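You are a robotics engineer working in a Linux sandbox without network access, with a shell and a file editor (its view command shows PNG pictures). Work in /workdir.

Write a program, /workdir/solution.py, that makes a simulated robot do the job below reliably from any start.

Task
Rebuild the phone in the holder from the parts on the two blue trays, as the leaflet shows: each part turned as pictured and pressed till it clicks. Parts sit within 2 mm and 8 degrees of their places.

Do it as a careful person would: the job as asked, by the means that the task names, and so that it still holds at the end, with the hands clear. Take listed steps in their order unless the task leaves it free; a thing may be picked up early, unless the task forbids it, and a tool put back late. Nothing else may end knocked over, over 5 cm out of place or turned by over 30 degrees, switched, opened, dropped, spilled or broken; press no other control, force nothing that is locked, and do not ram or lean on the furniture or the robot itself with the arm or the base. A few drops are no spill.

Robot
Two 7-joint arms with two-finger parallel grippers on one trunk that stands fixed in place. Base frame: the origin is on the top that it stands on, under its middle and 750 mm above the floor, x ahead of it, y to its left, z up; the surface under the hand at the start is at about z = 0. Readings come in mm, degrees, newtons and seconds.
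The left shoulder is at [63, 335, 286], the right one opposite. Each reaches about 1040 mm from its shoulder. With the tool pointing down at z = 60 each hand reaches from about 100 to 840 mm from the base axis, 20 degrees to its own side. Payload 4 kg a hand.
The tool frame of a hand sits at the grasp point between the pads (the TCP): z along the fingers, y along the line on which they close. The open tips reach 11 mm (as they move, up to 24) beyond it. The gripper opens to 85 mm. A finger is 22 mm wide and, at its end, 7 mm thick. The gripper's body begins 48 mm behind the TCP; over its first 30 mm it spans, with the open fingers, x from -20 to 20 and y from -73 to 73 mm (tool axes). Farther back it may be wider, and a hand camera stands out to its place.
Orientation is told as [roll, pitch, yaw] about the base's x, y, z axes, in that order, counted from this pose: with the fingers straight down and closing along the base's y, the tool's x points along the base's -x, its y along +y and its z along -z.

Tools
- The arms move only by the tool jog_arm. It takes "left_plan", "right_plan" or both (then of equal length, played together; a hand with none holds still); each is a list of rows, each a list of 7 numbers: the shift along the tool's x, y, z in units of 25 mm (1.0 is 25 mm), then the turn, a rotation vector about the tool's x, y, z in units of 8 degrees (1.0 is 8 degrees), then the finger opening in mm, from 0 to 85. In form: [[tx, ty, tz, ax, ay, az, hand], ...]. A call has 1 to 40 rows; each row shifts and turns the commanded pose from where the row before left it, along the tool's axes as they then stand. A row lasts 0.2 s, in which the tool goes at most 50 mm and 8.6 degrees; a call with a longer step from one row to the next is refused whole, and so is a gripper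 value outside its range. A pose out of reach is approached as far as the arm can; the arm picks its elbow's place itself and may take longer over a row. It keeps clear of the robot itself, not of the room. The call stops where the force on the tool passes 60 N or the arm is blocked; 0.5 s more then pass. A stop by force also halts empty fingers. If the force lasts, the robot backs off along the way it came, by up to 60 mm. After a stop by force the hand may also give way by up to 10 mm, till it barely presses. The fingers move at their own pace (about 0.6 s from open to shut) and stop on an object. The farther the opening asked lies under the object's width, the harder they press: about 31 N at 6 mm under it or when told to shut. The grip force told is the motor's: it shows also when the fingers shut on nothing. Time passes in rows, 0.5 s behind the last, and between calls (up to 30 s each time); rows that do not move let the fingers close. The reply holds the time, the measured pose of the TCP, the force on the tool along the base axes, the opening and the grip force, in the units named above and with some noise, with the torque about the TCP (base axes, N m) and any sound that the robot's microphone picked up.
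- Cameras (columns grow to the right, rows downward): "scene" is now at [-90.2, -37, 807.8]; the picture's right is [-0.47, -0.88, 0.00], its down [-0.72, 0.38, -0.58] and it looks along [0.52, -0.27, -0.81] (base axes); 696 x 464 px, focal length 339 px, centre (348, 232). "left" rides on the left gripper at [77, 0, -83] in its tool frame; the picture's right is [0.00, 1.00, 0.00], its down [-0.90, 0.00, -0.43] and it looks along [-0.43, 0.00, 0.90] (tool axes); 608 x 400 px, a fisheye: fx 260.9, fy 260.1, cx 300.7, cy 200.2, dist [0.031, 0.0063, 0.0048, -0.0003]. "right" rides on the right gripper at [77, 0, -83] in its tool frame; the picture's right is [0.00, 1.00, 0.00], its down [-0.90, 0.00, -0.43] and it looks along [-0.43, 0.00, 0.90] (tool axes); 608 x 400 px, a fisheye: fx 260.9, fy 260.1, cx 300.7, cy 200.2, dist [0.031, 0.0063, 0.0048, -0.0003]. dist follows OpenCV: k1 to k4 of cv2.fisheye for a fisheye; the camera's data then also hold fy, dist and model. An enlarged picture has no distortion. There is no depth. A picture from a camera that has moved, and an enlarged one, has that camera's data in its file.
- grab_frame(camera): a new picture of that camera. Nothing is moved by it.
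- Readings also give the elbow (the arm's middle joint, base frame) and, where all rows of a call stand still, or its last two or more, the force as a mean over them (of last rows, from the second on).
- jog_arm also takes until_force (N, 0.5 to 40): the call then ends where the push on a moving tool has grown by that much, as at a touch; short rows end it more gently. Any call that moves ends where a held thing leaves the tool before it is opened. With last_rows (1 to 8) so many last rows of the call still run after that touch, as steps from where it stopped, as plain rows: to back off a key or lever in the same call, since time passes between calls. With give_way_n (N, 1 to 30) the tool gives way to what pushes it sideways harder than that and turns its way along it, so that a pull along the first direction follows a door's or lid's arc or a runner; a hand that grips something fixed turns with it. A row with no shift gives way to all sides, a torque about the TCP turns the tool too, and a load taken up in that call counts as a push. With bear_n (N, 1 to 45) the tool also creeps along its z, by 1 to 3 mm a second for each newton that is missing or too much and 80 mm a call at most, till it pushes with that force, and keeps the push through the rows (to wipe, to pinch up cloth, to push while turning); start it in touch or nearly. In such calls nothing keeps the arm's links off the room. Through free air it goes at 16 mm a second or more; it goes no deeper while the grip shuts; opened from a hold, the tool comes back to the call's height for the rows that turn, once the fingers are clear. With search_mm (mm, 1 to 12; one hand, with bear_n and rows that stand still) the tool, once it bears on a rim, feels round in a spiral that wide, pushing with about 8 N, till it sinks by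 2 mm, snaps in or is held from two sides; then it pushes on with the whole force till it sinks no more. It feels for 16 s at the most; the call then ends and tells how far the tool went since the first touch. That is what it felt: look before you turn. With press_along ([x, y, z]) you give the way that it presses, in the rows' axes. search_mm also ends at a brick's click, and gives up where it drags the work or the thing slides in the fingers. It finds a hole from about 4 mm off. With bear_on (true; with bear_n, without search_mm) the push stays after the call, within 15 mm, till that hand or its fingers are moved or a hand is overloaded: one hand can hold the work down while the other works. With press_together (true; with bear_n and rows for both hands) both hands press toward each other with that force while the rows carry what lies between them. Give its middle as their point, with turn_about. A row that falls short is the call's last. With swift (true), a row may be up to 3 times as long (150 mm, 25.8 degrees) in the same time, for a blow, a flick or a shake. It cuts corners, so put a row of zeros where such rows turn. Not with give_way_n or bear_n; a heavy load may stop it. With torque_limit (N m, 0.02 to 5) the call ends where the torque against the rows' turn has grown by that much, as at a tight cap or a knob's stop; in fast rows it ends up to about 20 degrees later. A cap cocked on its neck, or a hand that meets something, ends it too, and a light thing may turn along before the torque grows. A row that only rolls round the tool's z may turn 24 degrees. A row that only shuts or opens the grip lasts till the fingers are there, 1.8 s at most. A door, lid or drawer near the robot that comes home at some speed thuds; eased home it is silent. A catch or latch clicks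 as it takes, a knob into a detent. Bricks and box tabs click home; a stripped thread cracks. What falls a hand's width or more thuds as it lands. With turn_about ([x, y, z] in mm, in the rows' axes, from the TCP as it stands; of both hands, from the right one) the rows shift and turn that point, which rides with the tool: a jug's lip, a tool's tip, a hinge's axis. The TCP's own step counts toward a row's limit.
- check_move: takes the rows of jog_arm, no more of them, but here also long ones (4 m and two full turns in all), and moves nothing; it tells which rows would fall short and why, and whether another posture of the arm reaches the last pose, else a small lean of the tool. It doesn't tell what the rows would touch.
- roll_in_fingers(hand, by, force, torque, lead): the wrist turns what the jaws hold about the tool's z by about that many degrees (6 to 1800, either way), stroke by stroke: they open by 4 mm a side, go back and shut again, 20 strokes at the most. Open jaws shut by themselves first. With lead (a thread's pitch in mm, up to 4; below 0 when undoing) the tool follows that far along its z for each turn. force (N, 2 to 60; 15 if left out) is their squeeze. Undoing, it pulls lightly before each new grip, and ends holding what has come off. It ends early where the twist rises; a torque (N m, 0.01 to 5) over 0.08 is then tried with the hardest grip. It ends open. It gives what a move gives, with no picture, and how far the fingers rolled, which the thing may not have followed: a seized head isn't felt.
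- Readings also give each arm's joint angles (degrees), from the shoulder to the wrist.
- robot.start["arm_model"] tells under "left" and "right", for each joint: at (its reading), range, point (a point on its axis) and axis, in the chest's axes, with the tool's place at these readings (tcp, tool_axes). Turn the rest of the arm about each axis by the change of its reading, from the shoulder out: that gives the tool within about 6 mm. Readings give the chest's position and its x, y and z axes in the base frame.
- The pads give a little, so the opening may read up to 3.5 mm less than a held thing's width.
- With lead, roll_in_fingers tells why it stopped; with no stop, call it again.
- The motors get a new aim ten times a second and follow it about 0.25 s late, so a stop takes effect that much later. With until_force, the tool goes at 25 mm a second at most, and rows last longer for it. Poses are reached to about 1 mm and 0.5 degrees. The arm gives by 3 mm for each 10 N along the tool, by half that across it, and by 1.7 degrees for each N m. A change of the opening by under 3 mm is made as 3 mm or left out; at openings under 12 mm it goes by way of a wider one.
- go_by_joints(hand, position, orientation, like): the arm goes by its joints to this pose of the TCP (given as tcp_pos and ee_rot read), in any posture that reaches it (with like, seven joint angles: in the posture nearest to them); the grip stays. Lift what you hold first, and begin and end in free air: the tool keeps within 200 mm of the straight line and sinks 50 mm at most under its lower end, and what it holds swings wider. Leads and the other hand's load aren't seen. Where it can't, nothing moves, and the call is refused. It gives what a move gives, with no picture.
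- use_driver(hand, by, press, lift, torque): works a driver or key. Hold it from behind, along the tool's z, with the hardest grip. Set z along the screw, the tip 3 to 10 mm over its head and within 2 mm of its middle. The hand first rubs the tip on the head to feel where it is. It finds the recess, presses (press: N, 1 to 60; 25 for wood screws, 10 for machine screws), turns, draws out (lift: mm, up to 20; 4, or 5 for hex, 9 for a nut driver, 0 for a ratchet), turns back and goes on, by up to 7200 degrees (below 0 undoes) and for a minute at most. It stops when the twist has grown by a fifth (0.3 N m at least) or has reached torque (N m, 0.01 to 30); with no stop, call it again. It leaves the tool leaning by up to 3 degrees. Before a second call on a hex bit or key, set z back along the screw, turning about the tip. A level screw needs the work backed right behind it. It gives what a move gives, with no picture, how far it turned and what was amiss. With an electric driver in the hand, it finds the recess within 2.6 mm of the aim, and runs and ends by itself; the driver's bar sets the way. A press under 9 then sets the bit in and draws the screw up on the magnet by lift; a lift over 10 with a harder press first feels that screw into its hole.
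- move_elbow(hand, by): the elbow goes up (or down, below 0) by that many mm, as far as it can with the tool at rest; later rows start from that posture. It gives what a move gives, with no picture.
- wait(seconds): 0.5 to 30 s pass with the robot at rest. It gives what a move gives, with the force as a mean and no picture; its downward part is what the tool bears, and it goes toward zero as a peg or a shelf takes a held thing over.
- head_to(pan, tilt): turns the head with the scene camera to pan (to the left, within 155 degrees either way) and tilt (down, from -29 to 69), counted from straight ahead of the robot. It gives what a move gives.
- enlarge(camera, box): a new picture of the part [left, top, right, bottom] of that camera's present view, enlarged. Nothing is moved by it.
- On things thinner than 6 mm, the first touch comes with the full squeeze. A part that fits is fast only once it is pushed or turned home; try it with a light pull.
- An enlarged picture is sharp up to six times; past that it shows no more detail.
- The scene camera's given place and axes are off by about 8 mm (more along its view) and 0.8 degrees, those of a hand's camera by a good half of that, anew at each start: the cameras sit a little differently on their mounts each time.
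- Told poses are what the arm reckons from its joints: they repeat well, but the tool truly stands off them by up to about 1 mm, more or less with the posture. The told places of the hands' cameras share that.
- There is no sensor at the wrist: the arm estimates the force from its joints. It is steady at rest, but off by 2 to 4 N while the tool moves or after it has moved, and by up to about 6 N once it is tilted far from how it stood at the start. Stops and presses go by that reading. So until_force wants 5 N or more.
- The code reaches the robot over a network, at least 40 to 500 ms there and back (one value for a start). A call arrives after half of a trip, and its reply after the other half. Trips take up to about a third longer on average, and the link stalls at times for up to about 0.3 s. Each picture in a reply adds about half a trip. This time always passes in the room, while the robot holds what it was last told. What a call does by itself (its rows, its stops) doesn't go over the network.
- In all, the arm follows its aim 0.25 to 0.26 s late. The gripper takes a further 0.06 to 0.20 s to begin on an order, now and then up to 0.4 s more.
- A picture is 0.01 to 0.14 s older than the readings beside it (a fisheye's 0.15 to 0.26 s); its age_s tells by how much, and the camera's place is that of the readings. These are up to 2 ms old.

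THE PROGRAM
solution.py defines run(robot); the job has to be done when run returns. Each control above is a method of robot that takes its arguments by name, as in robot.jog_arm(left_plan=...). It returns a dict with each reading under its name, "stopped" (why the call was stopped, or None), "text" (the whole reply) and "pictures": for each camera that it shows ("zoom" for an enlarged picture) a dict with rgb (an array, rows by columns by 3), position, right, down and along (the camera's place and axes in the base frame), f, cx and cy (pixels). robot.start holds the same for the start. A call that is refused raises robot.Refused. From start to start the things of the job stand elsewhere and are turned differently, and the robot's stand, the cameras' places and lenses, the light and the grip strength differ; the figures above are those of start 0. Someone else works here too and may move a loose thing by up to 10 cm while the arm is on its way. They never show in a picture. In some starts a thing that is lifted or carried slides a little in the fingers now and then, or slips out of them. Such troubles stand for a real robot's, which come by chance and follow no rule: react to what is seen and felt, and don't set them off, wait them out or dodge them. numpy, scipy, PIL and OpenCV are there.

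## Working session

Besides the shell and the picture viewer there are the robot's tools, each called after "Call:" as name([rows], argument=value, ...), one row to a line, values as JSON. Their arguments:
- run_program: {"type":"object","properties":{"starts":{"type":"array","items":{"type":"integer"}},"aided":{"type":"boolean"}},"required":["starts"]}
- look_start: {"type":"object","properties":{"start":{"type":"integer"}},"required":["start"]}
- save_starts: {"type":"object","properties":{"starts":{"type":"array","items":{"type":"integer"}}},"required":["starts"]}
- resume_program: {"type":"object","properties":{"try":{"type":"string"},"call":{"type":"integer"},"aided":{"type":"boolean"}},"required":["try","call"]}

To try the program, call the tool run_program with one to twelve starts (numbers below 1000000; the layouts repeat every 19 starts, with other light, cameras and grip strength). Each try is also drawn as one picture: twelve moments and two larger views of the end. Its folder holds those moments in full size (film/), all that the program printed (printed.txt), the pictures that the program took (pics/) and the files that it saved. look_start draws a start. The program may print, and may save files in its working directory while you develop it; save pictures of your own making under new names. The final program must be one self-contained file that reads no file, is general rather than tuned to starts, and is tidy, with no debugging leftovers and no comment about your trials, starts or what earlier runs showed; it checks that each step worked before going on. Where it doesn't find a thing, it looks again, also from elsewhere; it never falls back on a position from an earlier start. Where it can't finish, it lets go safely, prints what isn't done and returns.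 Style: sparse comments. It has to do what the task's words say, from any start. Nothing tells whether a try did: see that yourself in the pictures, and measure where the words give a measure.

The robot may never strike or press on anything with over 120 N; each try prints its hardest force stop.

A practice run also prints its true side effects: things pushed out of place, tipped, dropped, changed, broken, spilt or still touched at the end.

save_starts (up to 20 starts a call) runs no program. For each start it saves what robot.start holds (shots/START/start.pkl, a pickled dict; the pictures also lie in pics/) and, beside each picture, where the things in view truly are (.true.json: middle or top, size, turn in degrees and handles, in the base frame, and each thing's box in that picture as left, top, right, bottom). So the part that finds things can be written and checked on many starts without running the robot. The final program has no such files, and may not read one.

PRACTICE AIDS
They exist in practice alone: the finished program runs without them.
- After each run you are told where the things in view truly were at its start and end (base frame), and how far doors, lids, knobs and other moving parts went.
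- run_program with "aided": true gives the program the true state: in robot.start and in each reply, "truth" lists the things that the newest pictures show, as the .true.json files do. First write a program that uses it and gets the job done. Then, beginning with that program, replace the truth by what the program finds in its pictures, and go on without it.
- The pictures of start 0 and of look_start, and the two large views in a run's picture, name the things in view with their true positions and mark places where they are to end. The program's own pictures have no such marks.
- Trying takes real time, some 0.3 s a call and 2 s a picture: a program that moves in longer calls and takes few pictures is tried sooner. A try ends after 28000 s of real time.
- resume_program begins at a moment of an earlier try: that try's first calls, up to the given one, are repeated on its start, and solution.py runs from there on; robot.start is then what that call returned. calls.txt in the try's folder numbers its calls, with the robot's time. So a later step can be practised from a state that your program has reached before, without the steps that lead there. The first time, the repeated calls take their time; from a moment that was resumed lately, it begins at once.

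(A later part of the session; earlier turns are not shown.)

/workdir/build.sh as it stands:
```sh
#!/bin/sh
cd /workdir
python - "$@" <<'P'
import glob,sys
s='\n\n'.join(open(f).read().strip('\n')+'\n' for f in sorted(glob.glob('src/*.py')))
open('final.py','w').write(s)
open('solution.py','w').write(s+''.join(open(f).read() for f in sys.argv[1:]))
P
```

```bash
cd /workdir && cat src/c_vision.py
```

```text
# Seeing

FAINT = 0.08        # the step in tone that just shows as an edge
EDGE_NOISE = 0.25


class View:
    """A picture with its camera's pose: the told one, unless a better one is known."""

    def __init__(self, picture, camera=None, screens=()):
        self.rgb, self.screens = picture["rgb"], screens
        axes = square_up(np.array([picture["right"], picture["down"], picture["along"]]).T)
        self.camera = pose(picture["position"], axes) if camera is None else camera
        self.focal = np.array([picture["f"], picture.get("fy", picture["f"])])
        self.centre = np.array([picture["cx"], picture["cy"]]) - 0.5
        self.dist = picture["dist"] if picture.get("model") == "fisheye" else None
        self.size = np.array(self.rgb.shape[1::-1])
        self.tone = cv2.GaussianBlur(np.sqrt(self.rgb.astype(np.float32) + 6), (0, 0), 0.9)
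        self.fresh = np.ones(self.rgb.shape[:2], np.float32)

    def discount(self, shape, place):
        """Marks a known thing's edges, so that they count little for another's."""
        for pixel in np.rint(Edges(self, shape, place, 0).pixels).astype(int).tolist():
            cv2.circle(self.fresh, pixel, round(0.7 * self.focal[0] / self.camera[2, 3]), 0.3, -1)

    def project(self, points, camera=None):
        p = apply(inverse(self.camera if camera is None else camera), points)
        if self.dist is None:
            return p[..., :2] / np.maximum(p[..., 2:], 1) * self.focal + self.centre
        radius = np.maximum(np.linalg.norm(p[..., :2], axis=-1, keepdims=True), 1e-9)
        angle = np.arctan2(radius, p[..., 2:])
        bent = angle * (1 + sum(k * angle ** (2 * i + 2) for i, k in enumerate(self.dist)))
        return p[..., :2] / radius * bent * self.focal + self.centre

    def inside(self, pixels, margin=1):
        return ((pixels >= margin) & (pixels <= self.size - 1 - margin)).all(-1)

    def scale(self, point):
        return self.focal[0] / max(apply(inverse(self.camera), point)[2], 1)

    @staticmethod
    def sample(image, pixels):
        pixels = pixels.astype(np.float32)
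        return cv2.remap(image, pixels[..., 0], pixels[..., 1], cv2.INTER_LINEAR, borderMode=cv2.BORDER_REPLICATE)

    def grain(self, middle, size, cell):
        """On the level plane through middle: two layers for how the edges run, six for how the colours rise."""
        steps = (np.arange(size) - size // 2) * cell
        x, y = np.meshgrid(middle[0] + steps, middle[1] + steps)
        pixels = self.project(np.dstack([x, y, np.full_like(x, middle[2])]))
        blur = 0.4 * cell * self.scale(middle)
        image = self.sample(cv2.GaussianBlur(self.tone, (0, 0), blur) if blur > 0.6 else self.tone, pixels)
        gx, gy = (cv2.Sobel(image, cv2.CV_32F, *order, scale=1 / 8) for order in ((1, 0), (0, 1)))
        energy = (gx * gx + gy * gy).sum(2)
        valid = cv2.erode(self.inside(pixels).astype(np.uint8), np.ones((5, 5)))
        weight = valid * np.sqrt(self.sample(self.fresh, pixels) / (energy + cv2.blur(energy, (7, 7)) + FAINT ** 2))
        gx, gy = gx * weight[..., None], gy * weight[..., None]
        layers = np.dstack([(gx * gx - gy * gy).sum(2), 2 * (gx * gy).sum(2), gx, gy])
        return cv2.GaussianBlur(layers, (0, 0), 0.6).transpose(2, 0, 1)


class Shape:
    """Points round a thing's slabs. It shows their outlines; if wired, also their creases and upright edges."""

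    def __init__(self, slabs, spacing=0.8, colours=(), wired=False, frame=np.eye(4)):
        self.slabs, self.spacing, self.wired, self.frame = np.array(slabs, float), spacing, wired, frame
        rows = []
        for index, (x, y, w, h, corner, low, high, fillet) in enumerate(self.slabs):
            core = np.array([w / 2 - corner, h / 2 - corner])
            for quarter, signs in enumerate(((1, 1), (-1, 1), (-1, -1), (1, -1))):
                normal = np.round([np.cos(quarter * np.pi / 2), np.sin(quarter * np.pi / 2)])
                half = core[1 - quarter % 2] - (0 if corner else 0.3)
                count = int(round(2 * half / spacing)) if half > 0.4 else 0
                for along in (np.arange(count) + 0.5) / max(count, 1) * 2 * half - half:
                    point = normal * [w / 2, h / 2] + along * normal[::-1]
                    rows.append([x + point[0], y + point[1], *normal, low, high, fillet, index])
                count = int(round(corner * np.pi / 2 / spacing))
                for angle in (quarter + (np.arange(count) + 0.5) / max(count, 1)) * np.pi / 2:
                    normal = np.array([np.cos(angle), np.sin(angle)])
                    point = core * signs + corner * normal
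                    rows.append([x + point[0], y + point[1], *normal, low, high, fillet, index])
        rows = np.array(rows)
        self.xy, self.normal, self.low, self.high, self.fillet = rows[:, :2], rows[:, 2:4], *rows[:, 4:7].T
        self.slab = rows[:, 7].astype(int)
        self.radius = np.linalg.norm(self.xy, axis=1).max()
        self.level = np.median(apply(frame, np.c_[self.xy, self.high if frame[2, 2] > 0 else self.low])[:, 2])
        self.contrast = np.zeros((2, len(rows), 3))
        if colours:
            tones = np.sqrt(np.array([(np.nan,) * 3] + [PALETTE[colour] for colour in colours]) + 6)
            for below, nearness in enumerate((100 + self.slabs[:, 6], 100 - self.slabs[:, 5])):
                outside, inside = (np.c_[np.ones(len(rows)), (self.distance(self.xy + way * self.normal) < 0)
                                         * (nearness + np.arange(len(slabs)) / 1000)].argmax(1) for way in (0.2, -0.2))
                step = np.nan_to_num(tones[outside] - tones[inside]) * (1 - 2 * below)
                self.contrast[below] = step / (np.linalg.norm(step, axis=1, keepdims=True) + 1e-6)

    def edges(self, eye):
        """What shows from eye: points, their tangents, and the colour steps across them."""
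        eye = apply(inverse(self.frame), eye)
        outward, upward = ((eye[:2] - self.xy) * self.normal).sum(1), eye[2] - self.high
        near, above, below = outward > 0, upward > 0, eye[2] < self.low
        thick = self.high - self.low
        creased = near & self.wired & (thick > 2)
        upper = np.where(thick > 0.05, (near != above) | creased, above)
        lower = (thick > 0.05) & ((near != below) | creased)
        slant = np.where(near == above, 0.7, np.abs([upward, outward]) / np.hypot(outward, upward))
        inset, sunk = self.fillet * (1 - slant)
        points = [np.c_[self.xy - inset[:, None] * self.normal, self.high - sunk][upper],
                  np.c_[self.xy, self.low][lower]]
        source = np.r_[np.flatnonzero(upper), np.flatnonzero(lower)]
        tangents = np.c_[self.normal[source, ::-1] * [-1, 1], np.zeros(len(source))]
        contrast = (self.contrast[0] * above[:, None] + self.contrast[1] * below[:, None])[source]
        if self.wired:
            body = np.flatnonzero(self.slab == 0)
            for index in body[near[body] != np.roll(near[body], 1)]:
                heights = np.arange(self.low[index] + 0.3, self.high[index] - 0.3, self.spacing)
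                points.append(np.c_[np.tile(self.xy[index], (len(heights), 1)), heights])
                source = np.r_[source, np.full(len(heights), index)]
        points, extra = np.vstack(points), len(source) - len(tangents)
        tangents, contrast = np.r_[tangents, np.tile([0, 0, 1], (extra, 1))], np.r_[contrast, np.zeros((extra, 3))]
        seen = ~self.hides(points, eye, -0.05, self.slab[source])
        return apply(self.frame, points[seen]), tangents[seen] @ self.frame[:3, :3].T, contrast[seen]

    def template(self, axes, eye, top, size, cell):
        """The edges as View.grain would show them, turned by axes about the point top."""
        points, tangents, contrast = self.edges(eye @ axes + top)
        flatten = np.c_[np.eye(2), -eye[:2] / eye[2]] @ axes
        column, row = np.rint(flatten @ (points - top).T / cell).astype(int) % size
        x, y = flatten @ tangents.T
        length = np.hypot(x, y) + 1e-6
        course = np.array([y * y - x * x, -2 * x * y]) / length ** 2
        weight = 1 - 0.8 * self.wired * np.average(course, axis=1, weights=length) @ course
        weight /= weight @ length
        layers = [*course * length]
        if contrast.any():
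            layers += [*1.5 * contrast.T * y, *-1.5 * contrast.T * x]
        template = [np.bincount(row * size + column, layer * weight, size * size) for layer in layers]
        return np.array(template, np.float32).reshape(-1, size, size)

    def distance(self, points):
        """From each point to each slab, seen from above."""
        middle, half, corner = self.slabs[:, :2], self.slabs[:, 2:4] / 2, self.slabs[:, 4]
        beyond = np.abs(points[:, None, :2] - middle) - half + corner[:, None]
        return np.linalg.norm(beyond.clip(0), axis=2) + beyond.max(2).clip(None, 0) - corner

    def height(self, points, margin):
        """The top of the highest slab within margin of each point."""
        return np.where(self.distance(points) < margin, self.slabs[:, 6], -np.inf).max(1)

    def hides(self, points, eye, grow=0.0, own=None):
        """Which points lie behind one of the solid slabs; own names the slab that each point is on."""
        hidden = np.zeros(len(points), bool)
        for index, (x, y, w, h, corner, low, high, fillet) in enumerate(self.slabs):
            if high - low > 0.3:
                half = np.array([w, h]) / 2 + grow - 0.2 * corner
                ends = np.array([[*([x, y] - half), low], [*([x, y] + half), high + grow - 0.3 * fillet]])
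                with np.errstate(divide="ignore", invalid="ignore"):
                    hits = (ends[:, None] - points) / (eye - points)
                behind = hits.min(0).max(1).clip(1e-3) < hits.max(0).min(1)
                hidden |= behind if own is None else behind & (own != index)
        return hidden


class Edges:
    """The brightness and colour steps across a shape's outlines in one view."""

    def __init__(self, view, shape, place, reach, screens=()):
        eye = view.camera[:3, 3]
        points, tangents, contrast = shape.edges(apply(inverse(place), eye))
        pixels = view.project(apply(place, points))
        seen = view.inside(pixels, 4)
        for screen, screen_place, grow in (*view.screens, *screens):
            back = inverse(screen_place)
            seen &= ~screen.hides(apply(back @ place, points), apply(back, eye), grow)
        self.view, self.points, self.pixels = view, points[seen], pixels[seen]
        self.scale = view.scale(place[:3, 3])
        self.count = int(seen.sum())
        if not self.count:
            return
        along = (view.project(apply(place, self.points + 0.1 * tangents[seen])) - self.pixels) / (0.1 * self.scale)
        self.length = np.linalg.norm(along, axis=1) + 1e-6
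        along /= self.length[:, None]
        self.across = along[:, ::-1] * [-1, 1]
        self.span = int(reach * self.scale) + 3
        steps = np.arange(-self.span - 1, self.span + 2)
        grid = self.pixels[:, None] + steps[:, None] * self.across[:, None]
        side = max(1.0, 0.2 * self.scale)
        profile = sum(view.sample(view.tone, grid + k * side * along[:, None]) for k in (-1, 0, 1)) / 3
        step, self.coloured = (profile[:, 2:] - profile[:, :-2]) / 2, contrast[seen].any(1)
        self.step = np.where(self.coloured[:, None], (step * contrast[seen, None]).sum(2).clip(0),
                             np.linalg.norm(step, axis=2))

    def shift(self, place, camera=None):
        """How far each point moves across its outline, in pixels."""
        return ((self.view.project(apply(place, self.points), camera) - self.pixels) * self.across).sum(1)

    def slope(self, place):
        here = self.shift(place)
        return np.array([self.shift(nudged(place, 0.01 * unit)) - here for unit in np.eye(6)]).T / 0.01

    def nearest(self, expected, window):
        """The best step near each expected offset, and how clear it is."""
        step = self.step
        offsets = np.arange(1, step.shape[1] - 1) - self.span
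        peak = (step[:, 1:-1] >= step[:, :-2]) & (step[:, 1:-1] > step[:, 2:])
        closeness = np.exp(-0.5 * ((offsets - expected[:, None]) / window) ** 2)
        best = np.argmax(peak * np.sqrt(step[:, 1:-1]) * closeness, axis=1)
        rows = np.arange(self.count)
        a, b, c = step[rows, best], step[rows, best + 1], step[rows, best + 2]
        found = offsets[best] + np.clip((a - c) / np.minimum(2 * (a - 2 * b + c), -1e-6), -0.5, 0.5)
        return found, peak[rows, best] * b ** 2 / (b ** 2 + FAINT ** 2)


@dataclass
class Sighting:
    place: np.ndarray
    share: float    # of its edges that the pictures bear out
    count: int
    merit: float = 0.0


def share(sighting):
    return sighting.share


def rank(find):
    return find[0]


def vote(edge_sets, shape, place, reach, swing):
    """The shift and turn in the thing's own plane that puts most of its outline on steps."""
    cell = max(0.2, 1.2 / max(e.scale for e in edge_sets), reach / 12)
    shifts = np.arange(-int(reach / cell), int(reach / cell) + 1) * cell
    angle = np.degrees(cell / shape.radius)
    yaws = np.arange(-int(swing / angle), int(swing / angle) + 1) * angle
    grid = np.stack(np.meshgrid(shifts, shifts, yaws), -1).reshape(-1, 3)
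    score = np.zeros(len(grid))
    for e in edge_sets:
        some = slice(None, None, 1 + e.count // 300)
        strength = e.step[some] / (e.step[some] + 2 * FAINT)
        strength = cv2.GaussianBlur(strength, (0, 1), max(0.5, 0.4 * cell * e.scale))
        strength -= 0.7 * cv2.GaussianBlur(strength, (0, 1), max(3, 2 * cell * e.scale))
        index = np.rint(grid @ e.slope(place)[some][:, [0, 1, 5]].T).astype(int) + e.span
        score += strength[np.arange(len(strength)), index.clip(0, 2 * e.span)].sum(1) * some.step
    x, y, yaw = grid[np.argmax(score)]
    return nudged(place, [x, y, 0, 0, 0, yaw])


def fit(views, shape, guess, doubt, reach=0.0, swing=0.0, screens=(), windows=(0.5, 0.3, 0.2)):
    """Refines a pose. doubt is the spread allowed round the guess along and about each of its axes."""
    def edges(at, width):
        return [e for e in (Edges(v, shape, at, width, screens) for v in views) if e.count]

    place = guess
    while reach > 0.4:
        sets = edges(place, 1.5 * reach + np.radians(swing) * shape.radius)
        if sets:
            place = vote(sets, shape, place, reach, swing)
        reach, swing = (reach / 4, swing / 3) if reach > 2 else (0, 0)
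    for window in windows:
        sets = edges(place, 2 * window)
        if not sets:
            return Sighting(place, 0.0, 0)
        for _ in range(4):
            matrix = np.diag(1 / np.square(doubt))
            pull = -matrix @ difference(guess, place)
            agreement = []
            for e in sets:
                width = max(window * e.scale, 5 * window)
                here = e.shift(place)
                found, clear = e.nearest(here, width)
                miss = found - here
                agreement.append(clear * np.clip(1 - (miss / (1.5 * width)) ** 2, 0, 1) ** 2)
                slope = e.slope(place)
                weight = agreement[-1] / (EDGE_NOISE * max(e.scale, 5)) ** 2
                matrix += slope.T * weight @ slope
                pull += slope.T @ (weight * miss)
            place = nudged(place, np.linalg.solve(matrix, pull))
    return judged(place, sets, agreement)


def judged(place, sets, agreement):
    """The merit of a find rests on its weakest side and on its coloured marks as well."""
    agreement = np.concatenate([a * e.view.sample(e.view.fresh, e.pixels[None])[0] for a, e in zip(agreement, sets)])
    length = np.concatenate([e.length for e in sets])
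    marks = length * np.concatenate([e.coloured for e in sets])
    outward = np.vstack([e.across * np.sign(((e.pixels - e.pixels.mean(0)) * e.across).sum(1))[:, None] for e in sets])
    sides = (np.array([turn([0, 0, angle])[0, :2] for angle in range(0, 360, 30)]) @ outward.T).clip(0) ** 6 * length
    overall, weakest = np.average(agreement, weights=length), (sides @ agreement / (sides.sum(1) + 1)).min()
    merit = (overall + weakest) / 2 + 0.4 * marks @ (agreement - 0.4) / (marks.sum() + 10)
    return Sighting(place, overall, len(length), merit)


def candidates(views, shape, middle, reach, attitudes, count=1, depth=0.0, cell=None):
    """Poses within reach of middle where the edges run as the shape's do. Two views tell the height as well."""
    cell = cell or float(np.clip(shape.radius / 18, 0.8 / views[0].scale(middle), 2))
    top = np.array([0, 0, shape.level])
    margin, cells = int(shape.radius / cell) + 3, int(reach / cell)
    size = next_fast_len(2 * (margin + cells) + 1, real=True)
    inner = slice(size // 2 - cells, size // 2 + cells + 1)
    spectra = [rfft2(view.grain(middle + top, size, cell)) for view in views]
    eyes = [view.camera[:3, 3] - middle - top for view in views]
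    parallax = eyes[0][:2] / eyes[0][2] - eyes[-1][:2] / eyes[-1][2]
    rises = np.linspace(-depth, depth, 41)
    shifts = np.rint(np.outer(rises, parallax) / cell).astype(int)
    span = np.abs(shifts).max()
    line = np.zeros((2 * span + 1, 2 * span + 1), np.uint8)
    line[span + shifts[:, 1], span + shifts[:, 0]] = 1
    line = cv2.dilate(np.pad(line, 1), cv2.getStructuringElement(cv2.MORPH_CROSS, (3, 3))) if depth else line

    def scores(axes):
        templates = (rfft2(shape.template(axes, eye, top, size, cell)).conj() for eye in eyes)
        return [irfft2((t * spectrum[:len(t)]).sum(0), (size, size)) for t, spectrum in zip(templates, spectra)]

    best = np.full((2 * cells + 1,) * 2, -1.0, np.float32)
    best_turn = np.zeros(best.shape, int)
    for index, axes in enumerate(attitudes):
        maps = scores(axes)
        score = (maps[0] + cv2.dilate(maps[-1], line))[inner, inner] / 2
        best_turn[score > best] = index
        best = np.maximum(best, score)
    found = []
    for _ in range(count):
        row, column = np.unravel_index(np.argmax(best), best.shape)
        axes = attitudes[best_turn[row, column]]
        along = (shifts + [column, row] + inner.start).clip(0, size - 1)
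        rise = rises[np.argmax(scores(axes)[-1][along[:, 1], along[:, 0]])]
        spot = np.r_[(np.array([column, row]) - cells) * cell, 0]
        spot += (eyes[0] - spot) * rise / eyes[0][2]
        found.append((float(best[row, column]), pose(middle + top + spot - axes @ top, axes)))
        cv2.circle(best, (int(column), int(row)), margin // 3, -1, -1)
    return found


def turns(yaws, steepest=0.0, step=1.0):
    """Each of the yaws at each tilt up to the steepest."""
    steps = np.arange(-int(steepest / step), int(steepest / step) + 1) * step
    tilts = [turn([x, y, 0]) for x in steps for y in steps if np.hypot(x, y) <= steepest]
    return [tilt @ turn([0, 0, yaw]) for tilt in tilts for yaw in yaws]


def recognise(views, aspect, spot, reach):
    """Where a part may lie in this aspect, however it leans: poses with their merits, the best first."""
    shape, period = aspect.whole, aspect.period
    steepest = min(31 if aspect.swing else 46, np.degrees(np.arctan(14 / aspect.size.min())) + 9)
    leaning = turns(np.arange(0, period or 1, 7.5), steepest, 11 if steepest < 30 else 15)
    level = turns(np.arange(0, period or 1, 3))
    slight = turns((-4, -2, 0, 2, 4) if period else [0], 12, 4)

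    def fitted(guess):
        """The two views may be a little at odds, so each judges the fit by itself."""
        place = fit(views, shape, guess, aspect.doubt(3, 3, 3, 8, 8, 5), windows=(1, 0.7, 0.5, 0.3)).place
        each = [fit([view], shape, place, aspect.doubt(1, 1, 1, 2, 2, 1), 1.3) for view in views]
        middle = np.mean([seen.place[:3, 3] for seen in each], 0)
        return np.mean([seen.merit for seen in each]), pose(middle, place[:3, :3])

    found, cell = [], max(0.4, shape.radius / 36)
    for _, place in (*candidates(views, shape, spot, reach, leaning, 4, 15, 2.25 * cell),
                     *candidates(views, shape, spot, reach, level, 1, 15, 1.5 * cell)):
        near = [place[:3, :3] @ nudge for nudge in slight]
        found.append(fitted(candidates(views, shape, place[:3, 3], 3 + shape.radius / 13, near, 1, 5, cell)[0][1]))
    found.sort(key=rank, reverse=True)
    top, angle = pose((0, 0, aspect.top)), min(9, 250 / shape.radius)
    for size in (1, 0.5) * int(found[0][0] > 0.25):
        steps = np.vstack([np.eye(6)[2:5], -np.eye(6)[2:5]]) * size * [0, 0, 3, angle, angle, 0]
        guesses = [levelled(found[0][1] @ top), *(nudged(found[0][1] @ top, step) for step in steps)]
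        found[0] = max(found[0], *(fitted(guess @ inverse(top)) for guess in guesses), key=rank)
    return found
```

```bash
cd /workdir && cat lg.py && python lg.py 053_start1915 3 31 32 33
```

```text
exec(open('mb.py').read()); exec(open('src/d_arm.py').read())
def logs(run,only=None):
    L=pickle.load(open(glob.glob(f'runs/{run}*')[0]+'/log.pkl','rb')); V=[]
    for i,d in enumerate(L['views']):
        if only is not None and i not in only: V.append(None); continue
        t=d['camera'] if 'camera' in d else nudged(d['told'],d['mount']); v=View(dict(rgb=cv2.imdecode(d['jpg'],1),position=t[:3,3],right=t[:3,0],down=t[:3,1],along=t[:3,2],f=d['focal'][0],cx=d['centre'][0]+.5,cy=d['centre'][1]+.5))
        v.tag,v.tcp,v.width,v.side,v.point=d['tag'],d['tcp'],d['width'],d['side'],d.get('point'); v.screens=[(Shape(fingers(v.width),30),v.tcp@pose((0,0,tip_length(v.width)))@pose(axes=DOWN),.8)]; V.append(v)
    for f in L['fits']:
      if only is None or f['view'] in only: f['scr']=[(Shape(a,30 if len(a)==6 and a[0][2]==22 else 1.0),b,c) for a,b,c in f['screens']]
    return V,L['fits']
def label(im,t): cv2.putText(im,t,(4,14),0,.45,(0,255,255),1,cv2.LINE_AA); return im
if __name__=='__main__' and len(sys.argv)>2 and sys.argv[0]=='lg.py':
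    V,F=logs(sys.argv[1],[int(a.rstrip('pf')) for a in sys.argv[3:]]); c=int(sys.argv[2]); s=1500//c; ims=[]
    for a in sys.argv[3:]:
        i=int(a.rstrip('pf')); v=V[i]; fs=[f for f in F if f['view']==i and (f['who']=='watch_phone')==a.endswith('f')]
        if fs and not a.endswith('p'):
            f=fs[-1] if not any(f['who']=='recognise' for f in fs) else max([f for f in fs if f['who']=='recognise'],key=lambda f:f['share'])
            im=over(v,Shape(f['slabs'],.8),f['place'],s/608,f['scr']) if a.endswith('f') else draw(v,Shape(f['slabs'],.5),f['place'],f['scr'],out=s)
        else: im=np.ascontiguousarray((255*(cv2.resize(v.rgb[::-1,::-1,::-1],(s,s),interpolation=cv2.INTER_AREA)/255.)**.7).astype(np.uint8))
        ims.append(label(im,f'{i} {v.tag}'))
    mont(ims,c,'tmp/a.png')
```

View /workdir/tmp/a.png

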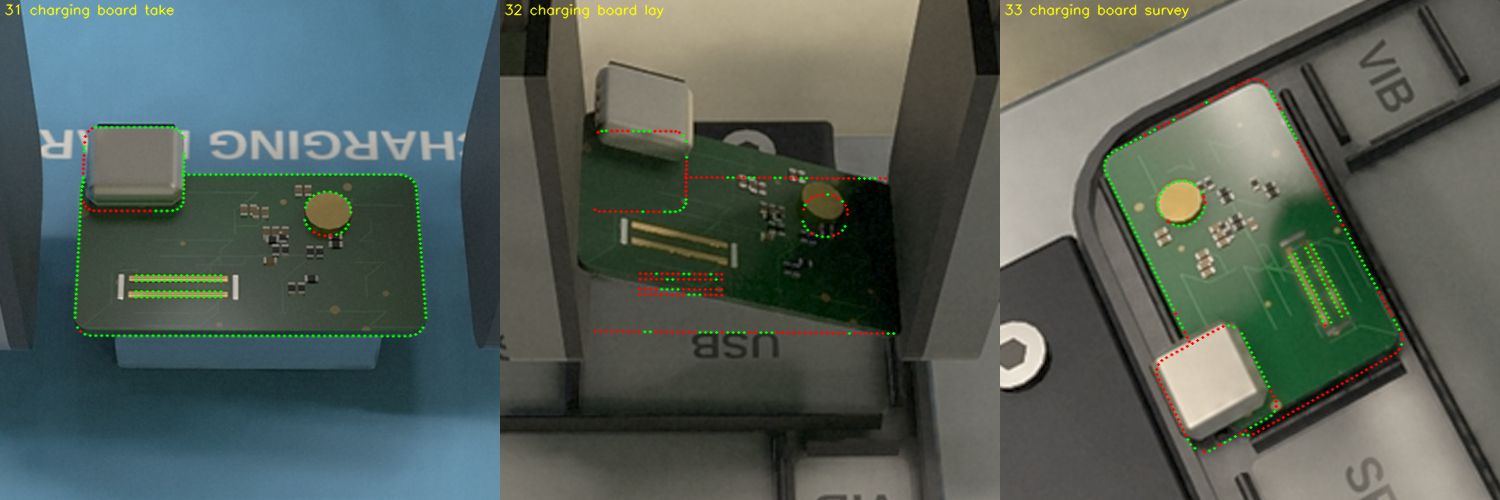

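```bash
cd /workdir && ./build.sh && cmp solution.py final.py && wc -l solution.py && awk 'length>120' solution.py | wc -l && grep -n "open(\|pickle\|truth\|import " solution.py; python -c "import ast;ast.parse(open('solution.py').read())"; python -m pyflakes solution.py 2>&1 | head; grep -n "#" solution.py
```

```text
1671 solution.py
0
2:from collections import Counter
3:from contextlib import suppress
4:from dataclasses import dataclass
5:from itertools import product
7:import cv2
8:import numpy as np
9:from scipy.fft import irfft2, next_fast_len, rfft2
10:from scipy.spatial.distance import cdist
11:from scipy.spatial.transform import Rotation
python3.13: No module named pyflakes
14:# Poses are 4 x 4 matrices, in millimetres and degrees.
94:# The things, each as slabs of one colour: x to the phone's right, y to its top, z up from the foot.
108:TRAY, FOOT, FLOOR, RIM = 5.4, 13.0, 17.6, 19.6     # heights: a tray, its pedestals, the phone's floor and its rim
109:PROUD = 1.0     # how high a part stands over its seat till it is pressed
176:# The finger pads, wide open, as the hand's camera sees them: x along the tool's y, y along its z.
214:    home: tuple     # its tray, and its pedestal's place there
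215:    seat: tuple     # the middle of its foot in the phone
216:    symmetry: int   # the turn after which it looks the same; 0 if round
217:    grips: tuple    # those with room in the phone: the axis along which the fingers close, the shift across
218:    bite: float     # the height of the fingertips over its foot
220:    proof: float = 0.55     # the merit that tells it from its empty seat, whose outline is much the same
294:# Seeing
296:FAINT = 0.08        # the step in tone that just shows as an edge
509:    share: float    # of its edges that the pictures bear out
663:# Moving
666:PAD = 11.0      # half a finger's width
667:ROOM = 118.0    # kept between the arms' middle lines
960:# The job
962:CARRY = 31.0    # parts are carried this low, so that one that slips doesn't fall far
963:NEAR = 40.0     # how far round a spot one look searches
964:SURE = 0.62     # the merit from which a find is beyond doubt
965:BLUNT = 2.1     # the rounded end of a fingertip, which doesn't grip
966:STUBBY = 0.24   # the ratio of height to width from which a part tips over by itself
991:    direct: bool = True     # whether the part goes straight to its seat
1165:    # Getting ready
1234:    # Finding a part
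1352:    # Choosing a hand and a grasp
1436:    # Handling a part
```

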